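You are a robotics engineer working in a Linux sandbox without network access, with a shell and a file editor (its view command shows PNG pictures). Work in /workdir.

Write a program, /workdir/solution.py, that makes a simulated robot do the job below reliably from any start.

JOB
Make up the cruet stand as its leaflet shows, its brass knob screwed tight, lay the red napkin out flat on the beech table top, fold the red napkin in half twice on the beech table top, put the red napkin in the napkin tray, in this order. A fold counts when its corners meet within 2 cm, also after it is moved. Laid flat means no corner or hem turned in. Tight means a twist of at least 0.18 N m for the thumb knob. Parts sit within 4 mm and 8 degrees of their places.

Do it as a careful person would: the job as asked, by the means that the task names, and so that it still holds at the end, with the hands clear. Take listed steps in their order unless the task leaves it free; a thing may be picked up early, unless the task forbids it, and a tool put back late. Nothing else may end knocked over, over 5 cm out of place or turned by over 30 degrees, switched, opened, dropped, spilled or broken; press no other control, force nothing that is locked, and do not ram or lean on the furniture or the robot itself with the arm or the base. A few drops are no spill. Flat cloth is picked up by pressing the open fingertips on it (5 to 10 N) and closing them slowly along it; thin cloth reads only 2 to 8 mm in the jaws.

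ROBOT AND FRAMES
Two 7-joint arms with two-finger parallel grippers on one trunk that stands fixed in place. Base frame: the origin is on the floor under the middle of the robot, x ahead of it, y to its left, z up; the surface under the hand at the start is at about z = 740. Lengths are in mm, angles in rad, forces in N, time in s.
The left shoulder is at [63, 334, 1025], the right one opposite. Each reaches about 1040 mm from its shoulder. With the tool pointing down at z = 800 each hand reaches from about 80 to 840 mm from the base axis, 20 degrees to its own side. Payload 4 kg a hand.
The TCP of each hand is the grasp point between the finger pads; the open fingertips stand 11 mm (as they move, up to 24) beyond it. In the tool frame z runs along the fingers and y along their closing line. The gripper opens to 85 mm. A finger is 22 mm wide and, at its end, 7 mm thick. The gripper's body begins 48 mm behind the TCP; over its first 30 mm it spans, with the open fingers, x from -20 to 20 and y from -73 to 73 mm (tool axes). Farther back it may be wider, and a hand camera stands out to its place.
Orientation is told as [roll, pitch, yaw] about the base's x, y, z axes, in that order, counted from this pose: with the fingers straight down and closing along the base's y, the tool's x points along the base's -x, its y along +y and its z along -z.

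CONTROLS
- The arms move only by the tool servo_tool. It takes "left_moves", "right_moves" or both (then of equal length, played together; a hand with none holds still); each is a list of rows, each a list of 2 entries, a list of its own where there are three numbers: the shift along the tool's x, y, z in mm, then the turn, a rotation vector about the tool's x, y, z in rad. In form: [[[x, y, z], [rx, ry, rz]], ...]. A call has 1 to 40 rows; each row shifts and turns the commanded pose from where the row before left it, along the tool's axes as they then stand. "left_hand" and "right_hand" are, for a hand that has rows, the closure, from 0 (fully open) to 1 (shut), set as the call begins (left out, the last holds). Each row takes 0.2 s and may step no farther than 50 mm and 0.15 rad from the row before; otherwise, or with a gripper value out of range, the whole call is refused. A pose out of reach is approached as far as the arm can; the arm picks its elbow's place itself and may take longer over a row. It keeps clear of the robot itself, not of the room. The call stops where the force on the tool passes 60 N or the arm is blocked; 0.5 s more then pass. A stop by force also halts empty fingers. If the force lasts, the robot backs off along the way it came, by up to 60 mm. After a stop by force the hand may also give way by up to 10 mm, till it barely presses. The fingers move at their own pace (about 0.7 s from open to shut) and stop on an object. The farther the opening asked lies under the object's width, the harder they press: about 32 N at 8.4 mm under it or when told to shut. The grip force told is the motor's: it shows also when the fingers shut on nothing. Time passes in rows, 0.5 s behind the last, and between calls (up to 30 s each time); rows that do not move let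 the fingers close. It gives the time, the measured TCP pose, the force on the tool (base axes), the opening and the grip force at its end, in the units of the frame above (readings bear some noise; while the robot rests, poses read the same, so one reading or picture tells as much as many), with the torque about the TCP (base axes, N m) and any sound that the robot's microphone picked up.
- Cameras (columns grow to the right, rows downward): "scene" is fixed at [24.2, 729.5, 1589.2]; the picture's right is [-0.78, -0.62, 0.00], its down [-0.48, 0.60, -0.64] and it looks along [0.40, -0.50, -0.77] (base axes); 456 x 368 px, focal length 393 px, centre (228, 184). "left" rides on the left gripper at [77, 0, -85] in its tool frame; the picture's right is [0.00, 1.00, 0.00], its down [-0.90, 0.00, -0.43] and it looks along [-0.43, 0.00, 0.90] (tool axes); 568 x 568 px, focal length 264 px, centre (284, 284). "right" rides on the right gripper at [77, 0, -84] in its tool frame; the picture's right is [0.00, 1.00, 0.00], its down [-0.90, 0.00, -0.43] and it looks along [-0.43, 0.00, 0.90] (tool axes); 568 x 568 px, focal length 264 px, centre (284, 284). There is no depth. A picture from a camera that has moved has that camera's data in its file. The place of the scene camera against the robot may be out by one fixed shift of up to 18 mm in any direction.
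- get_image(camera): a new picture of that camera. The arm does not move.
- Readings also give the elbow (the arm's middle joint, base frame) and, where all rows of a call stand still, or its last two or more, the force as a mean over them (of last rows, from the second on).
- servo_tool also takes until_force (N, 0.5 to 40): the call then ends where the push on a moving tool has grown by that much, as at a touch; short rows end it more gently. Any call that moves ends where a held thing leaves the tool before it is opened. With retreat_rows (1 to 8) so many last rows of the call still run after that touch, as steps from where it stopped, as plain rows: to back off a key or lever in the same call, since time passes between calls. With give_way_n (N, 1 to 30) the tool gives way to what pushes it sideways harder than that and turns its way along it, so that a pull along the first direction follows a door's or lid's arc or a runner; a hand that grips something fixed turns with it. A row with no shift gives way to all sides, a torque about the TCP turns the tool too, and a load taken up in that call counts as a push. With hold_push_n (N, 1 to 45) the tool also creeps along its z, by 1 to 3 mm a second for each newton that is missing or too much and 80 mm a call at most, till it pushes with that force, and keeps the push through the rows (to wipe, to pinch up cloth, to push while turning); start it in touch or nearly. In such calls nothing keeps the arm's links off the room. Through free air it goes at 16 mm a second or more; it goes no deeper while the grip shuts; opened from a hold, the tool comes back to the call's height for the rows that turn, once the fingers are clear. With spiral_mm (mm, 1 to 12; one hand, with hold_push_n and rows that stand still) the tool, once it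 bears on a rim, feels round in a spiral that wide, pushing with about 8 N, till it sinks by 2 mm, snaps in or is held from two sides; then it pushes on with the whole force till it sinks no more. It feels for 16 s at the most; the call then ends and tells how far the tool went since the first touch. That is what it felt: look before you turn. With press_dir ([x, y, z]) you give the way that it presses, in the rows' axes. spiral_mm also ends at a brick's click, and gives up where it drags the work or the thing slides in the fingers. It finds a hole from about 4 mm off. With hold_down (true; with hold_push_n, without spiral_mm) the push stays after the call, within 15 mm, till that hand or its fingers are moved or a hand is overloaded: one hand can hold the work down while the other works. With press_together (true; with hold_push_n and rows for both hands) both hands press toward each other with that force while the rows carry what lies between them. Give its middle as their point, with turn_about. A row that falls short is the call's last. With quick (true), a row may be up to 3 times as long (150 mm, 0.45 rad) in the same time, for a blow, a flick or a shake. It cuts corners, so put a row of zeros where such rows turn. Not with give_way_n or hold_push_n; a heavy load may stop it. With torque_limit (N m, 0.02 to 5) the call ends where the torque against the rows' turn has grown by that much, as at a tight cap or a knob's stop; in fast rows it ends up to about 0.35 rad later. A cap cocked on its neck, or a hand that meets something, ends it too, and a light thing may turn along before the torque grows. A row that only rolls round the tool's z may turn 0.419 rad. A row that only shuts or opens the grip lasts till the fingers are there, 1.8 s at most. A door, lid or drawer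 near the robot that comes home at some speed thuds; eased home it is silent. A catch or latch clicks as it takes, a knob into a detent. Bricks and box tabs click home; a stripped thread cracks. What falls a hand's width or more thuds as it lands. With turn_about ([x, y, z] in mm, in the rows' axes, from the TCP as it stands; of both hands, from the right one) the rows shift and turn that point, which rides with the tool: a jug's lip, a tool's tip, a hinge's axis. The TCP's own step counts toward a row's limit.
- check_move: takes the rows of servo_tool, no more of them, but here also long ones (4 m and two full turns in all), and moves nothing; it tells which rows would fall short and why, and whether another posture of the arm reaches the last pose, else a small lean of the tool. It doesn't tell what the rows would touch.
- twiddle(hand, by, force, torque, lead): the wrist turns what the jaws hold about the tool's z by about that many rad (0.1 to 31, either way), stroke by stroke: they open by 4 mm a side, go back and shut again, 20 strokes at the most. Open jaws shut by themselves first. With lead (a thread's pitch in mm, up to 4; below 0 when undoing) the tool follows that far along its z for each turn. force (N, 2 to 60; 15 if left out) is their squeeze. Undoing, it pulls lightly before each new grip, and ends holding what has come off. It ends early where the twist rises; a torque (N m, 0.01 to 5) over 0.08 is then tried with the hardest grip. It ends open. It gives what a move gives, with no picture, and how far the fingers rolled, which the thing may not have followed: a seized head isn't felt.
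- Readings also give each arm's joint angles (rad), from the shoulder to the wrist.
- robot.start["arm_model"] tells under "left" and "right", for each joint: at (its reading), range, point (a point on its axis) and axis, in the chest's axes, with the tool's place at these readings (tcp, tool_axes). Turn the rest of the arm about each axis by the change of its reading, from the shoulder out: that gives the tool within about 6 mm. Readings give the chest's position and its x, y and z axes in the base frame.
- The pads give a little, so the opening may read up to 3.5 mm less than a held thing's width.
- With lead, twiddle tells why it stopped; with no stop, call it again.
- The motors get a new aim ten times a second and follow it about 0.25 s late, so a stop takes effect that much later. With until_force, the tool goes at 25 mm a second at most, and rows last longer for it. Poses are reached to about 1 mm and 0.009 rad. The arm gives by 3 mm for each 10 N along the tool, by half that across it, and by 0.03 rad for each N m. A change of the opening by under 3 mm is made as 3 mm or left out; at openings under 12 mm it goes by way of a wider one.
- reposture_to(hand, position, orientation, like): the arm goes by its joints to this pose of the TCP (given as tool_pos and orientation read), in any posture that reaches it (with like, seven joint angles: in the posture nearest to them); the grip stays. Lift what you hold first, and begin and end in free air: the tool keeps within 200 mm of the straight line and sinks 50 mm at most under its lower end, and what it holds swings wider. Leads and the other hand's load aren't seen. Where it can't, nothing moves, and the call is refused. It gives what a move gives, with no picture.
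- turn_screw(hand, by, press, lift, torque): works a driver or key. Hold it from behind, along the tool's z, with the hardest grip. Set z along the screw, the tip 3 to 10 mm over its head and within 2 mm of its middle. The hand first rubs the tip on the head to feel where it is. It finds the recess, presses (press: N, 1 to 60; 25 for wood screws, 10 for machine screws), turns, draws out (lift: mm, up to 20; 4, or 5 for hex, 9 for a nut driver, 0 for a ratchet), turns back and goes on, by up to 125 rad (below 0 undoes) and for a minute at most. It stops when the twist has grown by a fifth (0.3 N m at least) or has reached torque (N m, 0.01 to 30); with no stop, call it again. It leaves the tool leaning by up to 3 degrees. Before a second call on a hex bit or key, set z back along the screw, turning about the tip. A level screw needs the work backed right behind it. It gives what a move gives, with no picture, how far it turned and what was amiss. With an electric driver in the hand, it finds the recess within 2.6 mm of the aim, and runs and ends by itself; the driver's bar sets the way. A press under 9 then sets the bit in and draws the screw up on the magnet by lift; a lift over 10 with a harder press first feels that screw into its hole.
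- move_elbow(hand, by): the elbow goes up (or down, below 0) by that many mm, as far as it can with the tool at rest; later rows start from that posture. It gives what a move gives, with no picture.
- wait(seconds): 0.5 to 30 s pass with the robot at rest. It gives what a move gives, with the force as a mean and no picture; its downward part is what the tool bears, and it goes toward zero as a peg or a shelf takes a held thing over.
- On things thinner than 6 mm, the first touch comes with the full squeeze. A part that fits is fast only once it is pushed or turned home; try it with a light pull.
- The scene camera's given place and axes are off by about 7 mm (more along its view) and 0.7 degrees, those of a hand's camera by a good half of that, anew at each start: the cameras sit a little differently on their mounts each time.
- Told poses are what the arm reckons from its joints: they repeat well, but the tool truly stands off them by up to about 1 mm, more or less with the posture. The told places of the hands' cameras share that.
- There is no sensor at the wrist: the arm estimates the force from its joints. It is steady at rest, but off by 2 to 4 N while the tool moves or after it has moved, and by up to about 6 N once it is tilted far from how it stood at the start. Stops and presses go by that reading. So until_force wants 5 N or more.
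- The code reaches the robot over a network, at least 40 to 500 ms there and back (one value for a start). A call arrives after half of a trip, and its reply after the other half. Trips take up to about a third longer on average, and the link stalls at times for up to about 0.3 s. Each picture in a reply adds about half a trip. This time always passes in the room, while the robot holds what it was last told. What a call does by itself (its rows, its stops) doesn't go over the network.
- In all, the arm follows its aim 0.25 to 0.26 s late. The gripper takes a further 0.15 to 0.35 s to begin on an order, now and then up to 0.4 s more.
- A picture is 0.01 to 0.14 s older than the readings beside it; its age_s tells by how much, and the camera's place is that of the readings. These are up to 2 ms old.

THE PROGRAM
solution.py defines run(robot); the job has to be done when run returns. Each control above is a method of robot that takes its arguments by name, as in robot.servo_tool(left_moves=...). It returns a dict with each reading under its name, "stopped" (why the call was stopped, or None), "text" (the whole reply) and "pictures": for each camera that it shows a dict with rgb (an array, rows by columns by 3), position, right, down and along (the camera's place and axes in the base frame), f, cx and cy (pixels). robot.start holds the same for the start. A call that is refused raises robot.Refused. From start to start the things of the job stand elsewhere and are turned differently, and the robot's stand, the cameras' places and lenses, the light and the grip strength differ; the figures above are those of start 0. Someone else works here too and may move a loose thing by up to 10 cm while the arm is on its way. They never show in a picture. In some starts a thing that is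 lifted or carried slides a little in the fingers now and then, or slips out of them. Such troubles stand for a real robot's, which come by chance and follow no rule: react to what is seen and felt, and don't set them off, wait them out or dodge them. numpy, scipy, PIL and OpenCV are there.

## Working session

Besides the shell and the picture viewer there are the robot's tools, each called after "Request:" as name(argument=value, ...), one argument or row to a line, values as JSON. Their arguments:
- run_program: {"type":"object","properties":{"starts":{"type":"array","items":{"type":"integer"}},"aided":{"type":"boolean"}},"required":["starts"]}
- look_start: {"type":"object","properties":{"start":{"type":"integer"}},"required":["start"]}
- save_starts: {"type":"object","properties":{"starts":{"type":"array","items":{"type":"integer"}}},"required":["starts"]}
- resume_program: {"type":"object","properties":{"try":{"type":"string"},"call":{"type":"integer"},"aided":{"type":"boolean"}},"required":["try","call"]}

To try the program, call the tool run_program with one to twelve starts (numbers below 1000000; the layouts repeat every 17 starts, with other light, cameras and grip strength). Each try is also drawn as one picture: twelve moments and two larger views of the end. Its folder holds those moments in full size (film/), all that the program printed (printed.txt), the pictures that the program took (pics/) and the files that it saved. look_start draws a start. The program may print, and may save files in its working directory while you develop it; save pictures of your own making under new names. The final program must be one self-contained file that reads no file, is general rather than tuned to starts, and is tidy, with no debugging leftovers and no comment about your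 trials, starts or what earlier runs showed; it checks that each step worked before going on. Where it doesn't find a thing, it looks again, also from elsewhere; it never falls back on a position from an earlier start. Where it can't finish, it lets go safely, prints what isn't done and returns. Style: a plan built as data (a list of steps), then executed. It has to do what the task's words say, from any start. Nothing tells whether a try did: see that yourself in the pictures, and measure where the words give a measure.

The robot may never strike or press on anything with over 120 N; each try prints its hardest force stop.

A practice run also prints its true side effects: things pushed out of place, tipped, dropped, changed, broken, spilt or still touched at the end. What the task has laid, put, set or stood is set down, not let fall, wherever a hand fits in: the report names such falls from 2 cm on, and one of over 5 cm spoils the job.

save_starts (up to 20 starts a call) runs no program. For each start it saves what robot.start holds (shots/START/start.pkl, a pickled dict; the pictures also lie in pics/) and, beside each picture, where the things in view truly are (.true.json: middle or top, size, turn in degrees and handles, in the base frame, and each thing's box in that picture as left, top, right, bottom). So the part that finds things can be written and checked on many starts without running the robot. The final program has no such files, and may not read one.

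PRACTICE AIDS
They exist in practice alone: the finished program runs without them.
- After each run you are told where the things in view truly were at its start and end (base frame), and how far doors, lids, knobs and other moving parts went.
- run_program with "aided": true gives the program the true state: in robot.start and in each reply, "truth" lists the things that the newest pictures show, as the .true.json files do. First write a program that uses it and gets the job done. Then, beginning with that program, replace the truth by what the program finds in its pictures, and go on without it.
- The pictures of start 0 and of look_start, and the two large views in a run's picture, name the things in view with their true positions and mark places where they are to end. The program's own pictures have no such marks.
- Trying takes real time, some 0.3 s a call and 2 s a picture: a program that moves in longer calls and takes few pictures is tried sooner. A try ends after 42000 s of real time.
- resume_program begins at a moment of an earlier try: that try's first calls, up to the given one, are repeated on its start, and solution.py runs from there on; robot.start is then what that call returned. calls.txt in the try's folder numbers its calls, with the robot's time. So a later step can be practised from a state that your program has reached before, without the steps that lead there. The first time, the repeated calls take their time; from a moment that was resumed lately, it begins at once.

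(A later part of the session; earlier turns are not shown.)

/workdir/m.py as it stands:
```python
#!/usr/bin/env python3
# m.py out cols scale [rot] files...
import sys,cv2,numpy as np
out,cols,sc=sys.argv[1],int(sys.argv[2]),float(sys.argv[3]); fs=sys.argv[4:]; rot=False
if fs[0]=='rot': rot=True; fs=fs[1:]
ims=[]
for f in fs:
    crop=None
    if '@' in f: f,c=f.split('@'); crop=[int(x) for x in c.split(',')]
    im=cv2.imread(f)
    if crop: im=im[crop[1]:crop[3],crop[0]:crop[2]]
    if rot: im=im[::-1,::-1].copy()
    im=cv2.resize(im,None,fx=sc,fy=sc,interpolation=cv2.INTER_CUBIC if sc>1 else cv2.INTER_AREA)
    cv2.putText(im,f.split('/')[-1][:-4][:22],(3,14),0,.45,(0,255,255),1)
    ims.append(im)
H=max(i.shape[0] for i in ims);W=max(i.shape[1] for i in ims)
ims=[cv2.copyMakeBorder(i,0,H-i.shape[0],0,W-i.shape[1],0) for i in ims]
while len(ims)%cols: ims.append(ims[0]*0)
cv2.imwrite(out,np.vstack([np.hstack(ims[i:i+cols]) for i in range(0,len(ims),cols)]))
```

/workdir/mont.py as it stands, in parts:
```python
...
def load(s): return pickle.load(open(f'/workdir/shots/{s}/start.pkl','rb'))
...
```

```bash
cd /workdir; sed -n '/^class Stand/,/^class Part/p' src/c_things.py | head -90; sed -n '/^class Table/,$p' src/c_things.py; sed -n '/^_play/,$p;' exp/cl.py | head -5; tail -40 exp/cl.py; python3 - <<'E'
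import json
d=json.load(open('/workdir/shots/0/pics/000_scene.true.json')) if __import__('os').path.exists('/workdir/shots/0/pics/000_scene.true.json') else None
print([t for t in (d if isinstance(d,list) else d.get('things',d)) if 'napkin' in t['name']] if d else None)
E
```

```text
class Stand:
    """The cruet stand: its middle, the heading of its first well, and which tint each well has."""

    def __init__(self, middle, angle, tints=()):
        self.middle, self.angle, self.tints = at(middle, STAND_TOP), angle, tuple(tints)

    def well(self, index):
        return self.middle + WELL_RING * heading(self.angle + index * np.pi / 2)

    def seat(self, tint):
        return at(self.well(self.tints.index(tint)), WELL_FLOOR)

    def outside_by(self, points):
        """How far points lie beyond the stand's square outline."""
        local = (points - self.middle) @ turn(UP * (self.angle - np.pi / 4))
        return np.abs(local[..., :2]).max(-1) - STAND_HALF

    def edges(self, view, mount=None, seen_as=None):
        """The rims of the wells, and those sides of the top that stand out against the table."""
        rims = np.vstack([self.well(index) + WELL_RADIUS * ring(28) for index in range(4)])
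        contours = [view.contour(rims, np.cross(UP, np.tile(ring(28), (4, 1))), mount)]
        for side in (np.arange(4) + 0.5) * np.pi / 2:
            rough = seen_as or self
            if (view.told[0] - rough.middle) @ heading(rough.angle + side) < STAND_HALF - 10:
                outward, along = heading(self.angle + side), heading(self.angle + side + np.pi / 2)
                points = self.middle + STAND_HALF * outward + np.outer(np.linspace(-60, 60, 14), along)
                contours.append(view.contour(points, along, mount, coloured=True))
        return contours

    def cloud(self):
        top = mesh(*[np.linspace(-STAND_HALF, STAND_HALF, 18)] * 2, 0).reshape(-1, 3)
        rod = np.outer(np.arange(0, ROD_TOP - STAND_TOP + 1, 5), UP)
        return self.middle + np.vstack([top @ turn(UP * (self.angle - np.pi / 4)).T, rod])


def fit_stand(views, stand, reaches=(5, 3, 2)):
    """The stand's pose from its edges, and how many of their points agree."""
    pose, fitting = fit_edges(lambda x: [edge for view in views for edge in Stand(x, x[2]).edges(view, None, stand)],
                              [*stand.middle[:2], stand.angle], np.array([20, 20, 0.3]), reaches)
    return Stand(pose, pose[2], stand.tints), fitting


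def find_stand(views, last=None):
    """Search the pictures for the grey square with four wells; `last` tells which well is which."""
    xs, ys = np.arange(250, 1000, 2.5), np.arange(-300, 800, 2.5)
    plane = mesh(xs, ys, STAND_TOP)
    grey = np.maximum(mean_tint(views, "grey", plane), 0)
    ground = np.maximum(np.maximum(mean_tint(views, "beech", plane), mean_tint(views, "blue", plane)), 0)
    sign = (grey - ground).astype(np.float32)
    patch, tries = mesh(*[np.arange(-120, 121, 2.5)] * 2, STAND_TOP), []
    for angle in np.radians(np.arange(0, 90, 3)):
        model = Stand([0, 0], angle)
        beyond = model.outside_by(patch)
        to_well = np.min([np.linalg.norm(patch - model.well(index), axis=2) for index in range(4)], 0)
        face, border = (beyond < 0) & (to_well > WELL_RADIUS), (beyond > 0) & (beyond < 16)
        inside = cv2.filter2D(sign, -1, face / face.sum(), borderType=cv2.BORDER_CONSTANT)
        around = cv2.filter2D(-sign, -1, border / border.sum(), borderType=cv2.BORDER_CONSTANT)
        score = np.sqrt(np.maximum(inside, 0) * np.maximum(around, 0))
        i, j = np.unravel_index(score.argmax(), score.shape)
        tries.append((score[i, j], (xs[i], ys[j]), angle))
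    score, middle, angle = max(tries)
    if score < 0.2:
        raise Failed("the cruet stand was not found")
    guesses = [Stand(middle, angle)]
    if last is not None:
        guesses = [Stand(middle, last.angle + wrap(4 * (angle - last.angle)) / 4, last.tints)]
        guesses += [last] if apart(last.middle, middle) < 25 else []
    stand, fitting = max((fit_stand(views, guess) for guess in guesses), key=lambda fit: fit[1])
    if fitting < 35:
        raise Failed("the cruet stand does not show clearly")
    return stand


def read_wells(views, stand):
    """Tell from the wells' floors which bottle belongs where."""
    floors = [at(stand.well(index), WELL_FLOOR) + np.vstack([4 * ring(6), 9 * ring(12)]) for index in range(4)]
    shows = {tint: [mean_tint(views, tint, floor).mean() for floor in floors] for tint in BOTTLES.values()}
    order = max(itertools.permutations(shows), key=lambda tints: sum(shows[t][i] for i, t in enumerate(tints)))
    if sum(shows[tint][index] > 0 for index, tint in enumerate(order)) < 3:
        raise Failed("the colours of the wells cannot be made out")
    return Stand(stand.middle, stand.angle, order)


def refine_mount(eye, stand, open_views, stand_views):
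    """Fit the camera's mount to its fingertips and to the stand seen from several sides at once."""
    fingers = finger_contour(open_views)

    def contours(x):
        return [fingers(x[3:])] + [edge for view in stand_views for edge in Stand(x, x[2]).edges(view, x[3:], stand)]

class Table:
    """The beech top: its front and left edges, where it is bare, and where the leaflet stands on it."""

    CELL = 5.0
    XS, YS = np.arange(150, 1150, CELL), np.arange(-750, 900, CELL)

    def __init__(self, views, stand):
        self.plane = mesh(self.XS, self.YS, TABLE)
        beech = np.max([view.tint_at("beech", self.plane) for view in views], 0) > 0.2
        labels, _ = ndimage.label(ndimage.binary_opening(beech, iterations=2))
        self.bare = labels == np.bincount(labels.ravel())[1:].argmax() + 1
        self.front = self.XS[np.argmax(self.bare.sum(1) > 60)]
        self.left = self.YS[::-1][np.argmax(self.bare.sum(0)[::-1] > 30)]
        x, y = self.plane[..., 0], self.plane[..., 1]
        back = ~self.bare & (x > self.front + 380) & (y < self.left - 10) & (y > self.left - 560)
        back &= stand.outside_by(self.plane) > 8
        labels, count = ndimage.label(ndimage.binary_opening(back, np.ones((13, 13))))
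        sheet = labels == np.bincount(labels.ravel())[1:].argmax() + 1
        self.leaflet_foot = x[sheet].min()
        across = y[sheet & (x < self.leaflet_foot + 60)]
        self.leaflet_span = across.min(), across.max()

    def leaflet_cloud(self):
        face = mesh(np.arange(0, 100, 3.0), np.arange(self.leaflet_span[0] - 5, self.leaflet_span[1] + 15, 10), 0)
        face[..., 2] = 2.7 * face[..., 0]
        return face.reshape(-1, 3) + [self.leaflet_foot, 0, TABLE]

    def may_bear(self, points):
        """Where a loose part can rest: on the beech top or the table beside it, off the leaflet and the basket."""
        x, y = points[..., 0], points[..., 1]
        behind = (x > self.leaflet_foot + 10) & (y > self.leaflet_span[0])
        behind |= (x > self.front + 240) & (y < self.left - 550)
        return (x > self.front - 3) & (x < self.front + 600) & (y < self.left + 200) & (y > self.left - 680) & ~behind
_play=Body.play
def _play2(self,*a,**k):
    try: return _play(self,*a,**k)
    except Failed as e:
        if 'left the tool' not in str(e): raise
    print(f'{n:8s}',C[0].astype(int).tolist(),(C[1:]-C[0]).astype(int).tolist(),'spread',int(max(np.linalg.norm(p-q) for p in C for q in C)))
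def DEV(nk,tag):
    b=nk.body
    for h in DEVCAMS.get(tag,''): snap(b,tag+h,{'l':'left','r':'right','s':'scene'}[h],*([(458,-200)] if h=='s' else []))
    rel(b,tag,not DEVCAMS.get(tag))
def scoop2(nk,edges,inward,axes,ops,F=6,dh=1.5,out=4,rise=0,each=None):
    b=nk.body
    def poses(w):
        k=(ops[0]-w)/(ops[0]-ops[-1]); d=dh-rise*min(1,k*2.5)
        lean=turn(across(inward)*-d/(w+7))
        return {h:tips_at(at(p+inward*(ops[0]-out-w/2),TABLE+9+8),lean@axes[h],w) for h,p in edges.items()}
    def press(P,rows,w=None):
        b.play({h:[(at(p,b.aim[h][0][2]),r)]*rows for h,(p,r) in P.items()},None if w is None else dict.fromkeys(P,w),hold_push_n=F)
        b.aim.update({h:b.pose(h) for h in P})
    nk.hover(poses(ops[0]),ops[0]); press(poses(ops[0]),9)
    if each: DEV(nk,f'w{ops[0]}')
    for w in ops[1:]:
        press(poses(w),2,w)
        if each: DEV(nk,f'w{w}')
    press(poses(ops[-1]),3,0)
def DEV(nk,tag):
    b=nk.body
    for h in DEVCAMS.get(tag,''): snap(b,tag+h,{'l':'left','r':'right','s':'scene'}[h],*([(458,-200)] if h=='s' else []))
    if not DEVCAMS.get(tag): pic(b,'scene')
    C=corners(b)
    if max(np.linalg.norm(p-q) for p in C for q in C)<70: rel(b,tag,False)
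    else: print(f'{tag:8s}',C.astype(int).tolist())
    if tag in ('scooped','down'): print('   tips',[(nk.tips(h).round().astype(int).tolist(),b.width(h)) for h in HANDS])
def pat(nk,h,p,F=10,op=0):
    b=nk.body; R=down(0); nk.hover({h:tips_at(at(p,765),R,op)},op); nk.press({h:b.aim[h]},10,force=F); DEV(nk,'pressed'); rise(b,[h],60); DEV(nk,'patted')
VERB=[1]
def DEV(nk,tag,level=1):
    b=nk.body
    if level>VERB[0] and tag not in DEVCAMS: return
    for h in DEVCAMS.get(tag,''): snap(b,tag+h,{'l':'left','r':'right','s':'scene'}[h],*([(458,-200)] if h=='s' else []))
    if not DEVCAMS.get(tag): pic(b,'scene')
    C=corners(b)
    if max(np.linalg.norm(p-q) for p in C for q in C)<70: rel(b,tag,False)
    else: print(f'{tag:8s}',C.astype(int).tolist())
    if tag in ('scooped','down'): print('   tips',[(nk.tips(h).round().astype(int).tolist(),b.width(h)) for h in HANDS])
[{'name': 'red napkin', 'centre': [765.0, -213.0, 770.0], 'corners': [[862.0, -172.0, 757.0], [734.0, -90.0, 763.0], [663.0, -251.0, 756.0], [801.0, -341.0, 757.0]], 'top_z': 801.0, 'own_corners': [[749.0, -84.0, 759.0], [663.0, -251.0, 756.0], [801.0, -341.0, 757.0], [862.0, -172.0, 757.0]], 'lies_open': 0.32, 'box': [203, 50, 261, 92]}, {'name': 'napkin tray', 'top': [458.0, -220.0, 745.0], 'size': [222.0, 222.0], 'yaw': -90.0}, {'name': 'napkin tray', 'centre': [458.0, -220.0, 754.0], 'size': [236.0, 236.0, 28.0], 'yaw': -90.0, 'tilt': 0, 'foot_top_z': [740.0, 768.0], 'box': [257, 76, 324, 145]}]
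```

```bash
cd /workdir; sed -n '70,77p' exp/cl.py; grep -l "stroke(" exp/*.py; for f in $(grep -l "stroke(" exp/[d-f]*.py | head -4); do echo "## $f"; cat $f | cut -c1-260; done; cat exp/h6.py | cut -c1-220; python3 m.py v/a.png 3 0.7 runs/088*/s[0-9]*.png runs/089*/s[0-9]*out.png runs/093*/s[0-9]*pass1.png
```

```text
def stroke(b,pts,ways,R,F=5,op=0,rows=8):
    b.move({h:(tips(at(p,860),R[h],op),b.leaning(h,tips(at(p,860),R[h],op),R[h],0.985)) for h,p in pts.items()},opening={h:op for h in pts},unwind=True)
    b.move({h:(tips(at(p,749),R[h],op),R[h]) for h,p in pts.items()},step=30)
    b.play({h:[b.aim[h]]*6 for h in pts},hold_push_n=F)
    for h in pts: b.aim[h]=b.pose(h)
    b.play({h:glide(b.aim[h],(b.aim[h][0]+ways[h],b.aim[h][1]),rows) for h in pts},hold_push_n=F)
    for h in pts: b.aim[h]=b.pose(h)
def show(b,n): pic(b,'scene'); C=corners(b); print(n,C.astype(int).tolist(),'gaps',[int(np.linalg.norm(C[i]-C[j])) for i,j in ((0,1),(2,3),(0,3),(1,2),(0,2),(1,3))]); return C
exp/cl.py
def run(robot):
    w,b=workplace(robot); nk=Napkin(w); X,Y=np.eye(3)[:2]
    A={'right':down(-0.1)}; out=heading(np.pi/2-0.1); held={'right':np.array([338.,290-36,748])}
    st=[stance(held,out,A,-20,o) for o in (5,15,25,35,45,55)]
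    nk.hover(*stance(held,out,A,-20,5,8)); DEV(nk,'hover')
    nk.bear(st[:1],6); DEV(nk,'pin')
    nk.bear(st[:4],6); DEV(nk,'s35')
    b.call('wait',seconds=3); nk.assume(*stance(held,out,A,-20,35,40)); DEV(nk,'off')
    nk.assume(*stance(held,out,A,-20,15,8)); nk.bear(st[1:],6); DEV(nk,'s55'); nk.assume(*stance(held,out,A,-20,55,60)); DEV(nk,'off')
    snap(b,'offr','right'); b.call('wait',seconds=10); DEV(nk,'later')
```

View /workdir/v/a.png

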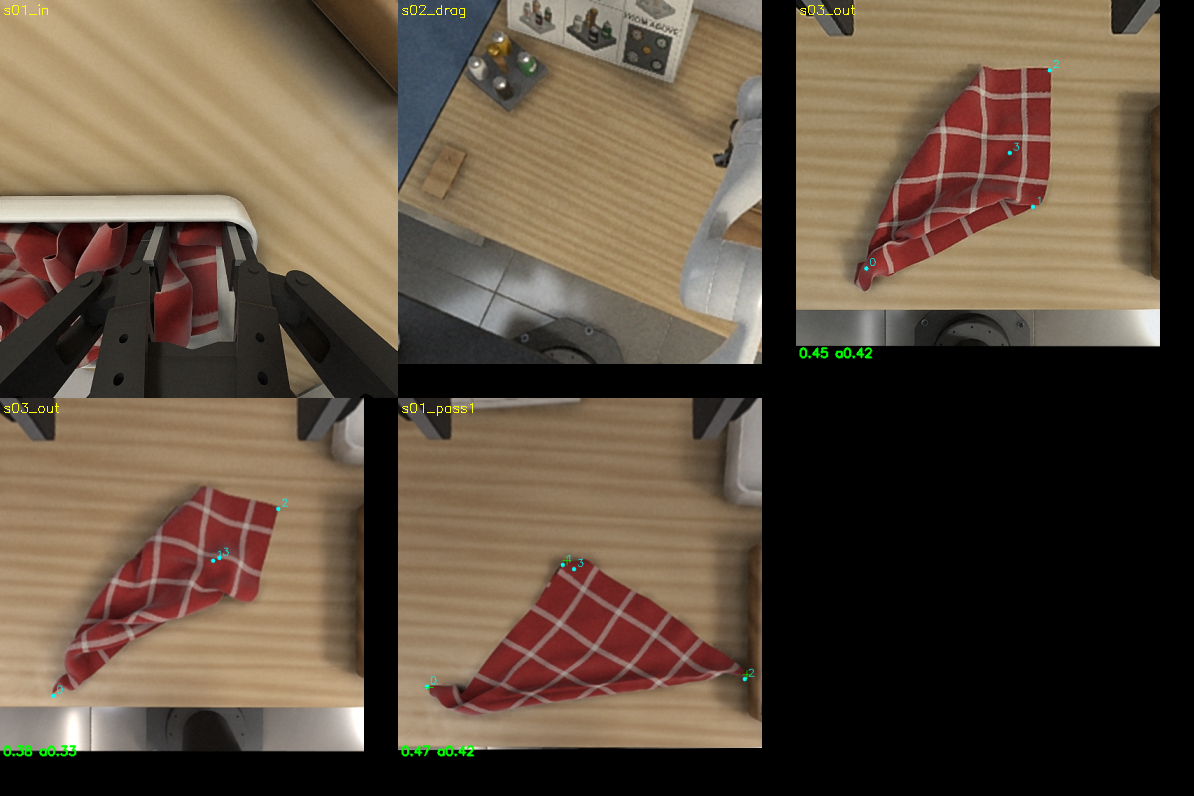

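```bash
cd /workdir; grep -c "left the tool" runs/0[4-9]*/log.txt | grep -v ":0" | tr '\n' ' '; grep -h -B1 -A1 "left the tool" runs/0[6-9]*/log.txt | sed 's/ q\[[^]]*\]//g; s/servo //; s/\.[0-9]\([],]\)/\1/g; s/, /,/g' | cut -c1-250 | head -24; cat exp/h4.py exp/h5.py exp/g15.py| cut -c1-200; ls exp | tr '\n' ' '
```

```text
runs/065_start0/log.txt:1 runs/075_start0/log.txt:2 runs/084_start0/log.txt:1 runs/085_start0/log.txt:1 runs/090_start4/log.txt:1 runs/091_start9/log.txt:1 #13 442.6 L2 [361,240,764] [0.05,-0,-1.58] F[-3,0,7] w26.7 g2.1 R2 [357,-15,764] [-0.04,0,1.57] F[-5,-1,9] w24.8 g1.3  [6s] 
#14 443.9 L2 [365,240,765] [0.06,0,-1.58] F[0,1,1] w16.8 g0.1 R2 [361,-15,764] [-0.06,-0,1.57] F[0,-1,1] w18.5 g0.0 stopped in row 2 (right hand): the held thing left the tool; the commanded  [5s] 
#15 446.2 L3 [372,240,765] [0.06,-0,-1.57] F[1,1,6] w2.0 g6.0 R3 [368,-13,764] [-0.06,-0,1.57] F[-2,0,8] w2.0 g31.2  [9s] 
--
#43 531.9 L3 [545,106,764] [-0,-0.01,-3.02] F[0,1,6] w45.2 g1.3 R3 [435,87,761] [0.25,-0.02,0.11] F[-2,-1,3] w46.9 g0.5  [5s] 
#44 533.3 L3 [547,107,768] [0.12,-0.01,-3.02] F[0,0,3] w39.3 g0.5 R3 [434,90,763] [0.14,-0.02,0.12] F[0,-1,4] w41.2 g0.1 stopped in row 3 (left hand): the held thing left the tool; the commanded p [7s] 
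#45 534.7 L3 [546,110,767] [0.13,-0.01,-3.02] F[1,0,4] w50.8 g0.3 R3 [435,92,761] [0.13,-0.02,0.12] F[1,-1,5] w52.1 g0.6  [6s] 
--
#61 560.7 R3 [482,65,761] [0.05,0,0] F[-1,-4,8] w54.1 g3.6  [5s] 
#62 562.2 R3 [482,70,763] [0.06,-0,-0] F[-1,-2,0] w44.9 g0.2 stopped in row 3 (right hand): the held thing left the tool; the commanded  [5s] 
#63 563.6 R3 [483,72,764] [0.06,0,-0] F[-1,-5,8] w35.6 g3.0  [7s] 
--
#62 519.0 L1 [462,-22,765] [-0.01,-0,2.95] F[0,1,3] w22.1 g0.0 R1 [356,-5,766] [0,0,-0] F[-2,0,-1] w20.8 g0.1  [4s] 
#63 520.1 L1 [462,-25,767] [0,-0,2.95] F[-1,1,0] w22.1 g0.1 R1 [356,-5,768] [0,0,-0] F[-2,0,-1] w20.8 g0.0 stopped in row 1 (left hand): the held thing left the tool; the commanded p [3s] 
#64 521.5 L3 [461,-29,768] [0,-0,2.95] F[-1,1,0] w2.3 g31.8 R3 [355,-9,769] [0,-0,-0] F[-2,0,-1] w2.6 g31.7  [4s] 
--
#58 508.0 L1 [453,-25,765] [-0.01,-0,2.94] F[0,0,1] w21.4 g0.2 R1 [345,-6,766] [0,0.01,-0] F[-3,-1,0] w21.1 g0.0  [4s] 
#59 509.1 L1 [454,-27,768] [-0,0,2.94] F[0,1,0] w21.4 g0.0 R1 [346,-7,768] [0,-0,-0.19] F[-2,-2,0] w21.1 g0.1 stopped in row 1 (right hand): the held thing left the tool; the commanded  [4s] 
#60 510.5 L3 [455,-23,768] [-0,0,2.94] F[0,0,0] w11.6 g0.1 R3 [347,-3,768] [0,-0,-0.19] F[0,-2,0] w13.2 g0.1  [4s] 
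--
#12 704.4 L10 [480,235,1096] [-0,0,-1.57] F[1,2,1] w2.9 g24.9 R10 [481,-86,1098] [0,0,1.57] F[-2,-1,0] w2.3 g2.7  [10s] 
#13 707.4 L8 [480,300,1099] [-0,-0,-1.57] F[0,1,0] w2.9 g24.6 R8 [481,-150,1098] [0,-0,1.57] F[0,-1,0] w0.0 g19.7 stopped in row 8 (right hand): the held thing left the tool; the commanded  [9s] 
#14 708.3 L1 [479,309,1098] [-0,0,-1.57] F[1,1,1] w2.9 g25.1 R1 [480,-160,1099] [0,-0,1.57] F[0,-1,-1] w0.0 g20.7  [3s] 
--
DEVCAMS.update({'scooped':'lr','down':'lr'})
def run(robot):
    w,b=workplace(robot); nk=Napkin(w); X,Y=np.eye(3)[:2]
    nk.spot=np.array([480.,110,741]); cl=nk.survey(); print(corners(b).astype(int).tolist())
    nk.fold(cl,-X,1,dict(left=21,right=21),10*Y)
    nk.spot=np.array([420.,110,741]); cl=look(nk,'fold1')
    nk.fold(cl,Y,2,dict(left=21,right=22),-6*Y)
    nk.spot=np.array([420.,150,741]); cl=look(nk,'fold2'); rel(b,'end',False)
DEVCAMS.update({'lifted':'lr','scooped':'lr','down':'lr','u-4_3':'lr','u14_10':'lr'})
def run(robot):
    w,b=workplace(robot); nk=Napkin(w); X,Y=np.eye(3)[:2]
    nk.spot=np.array([420.,110,741]); cl=nk.survey()
    nk.fold(cl,Y,2)
    nk.spot=np.array([420.,150,741]); cl=look(nk,'fold2'); rel(b,'end',False)
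DEVCAMS.update(scooped='lr',down='lr')
def run(robot):
    w,b=workplace(robot); nk=Napkin(w); X,Y=np.eye(3)[:2]
    mid=(nk.tips('left')+nk.tips('right'))/2; span=apart(nk.tips('left'),nk.tips('right'))
    nk.carry(mid+30*X,Y,span,TABLE+50,12,LEAN); nk.carry(mid+20*X,Y,span,TABLE+110)
    nk.spot=np.array([460.,80,741]); cl=look(nk,'fold1')
    nk.fold(cl,Y,2,np.array([460.,170,741]),-Y)
    nk.spot=np.array([460.,90,741]); cl=look(nk,'fold2'); rel(b,'end',False)
    nk.stow(cl,np.array([458.,-220,745]))
    nk.spot=np.array([458.,-220,745]); cl=look(nk,'tray'); rel(b,'end',False)
boxes1.pkl boxes13.pkl boxes16.pkl boxes4.pkl boxes8.pkl boxes9.pkl c1.py c2.py c3.py c4.py c5.py cl.py common.py e1.py e10.py e2.py e3.py e4.py e5.py e6.py e7.py e8.py e9.py f1.py f2.py fl.py flip.py g1.py g10.py g11.py g12.py g13.py g14.py g15.py g2.py g3.py g4.py g5.py g6.py g7.py g8.py g9.py h1.py h2.py h3.py h4.py h5.py h6.py i1.py i2.py i3.py i4.py k1.py nd.py old_classical.txt old_foldline.txt old_slay1.txt old_slay2.txt r1.py t1.py t2.py t3.py 
```

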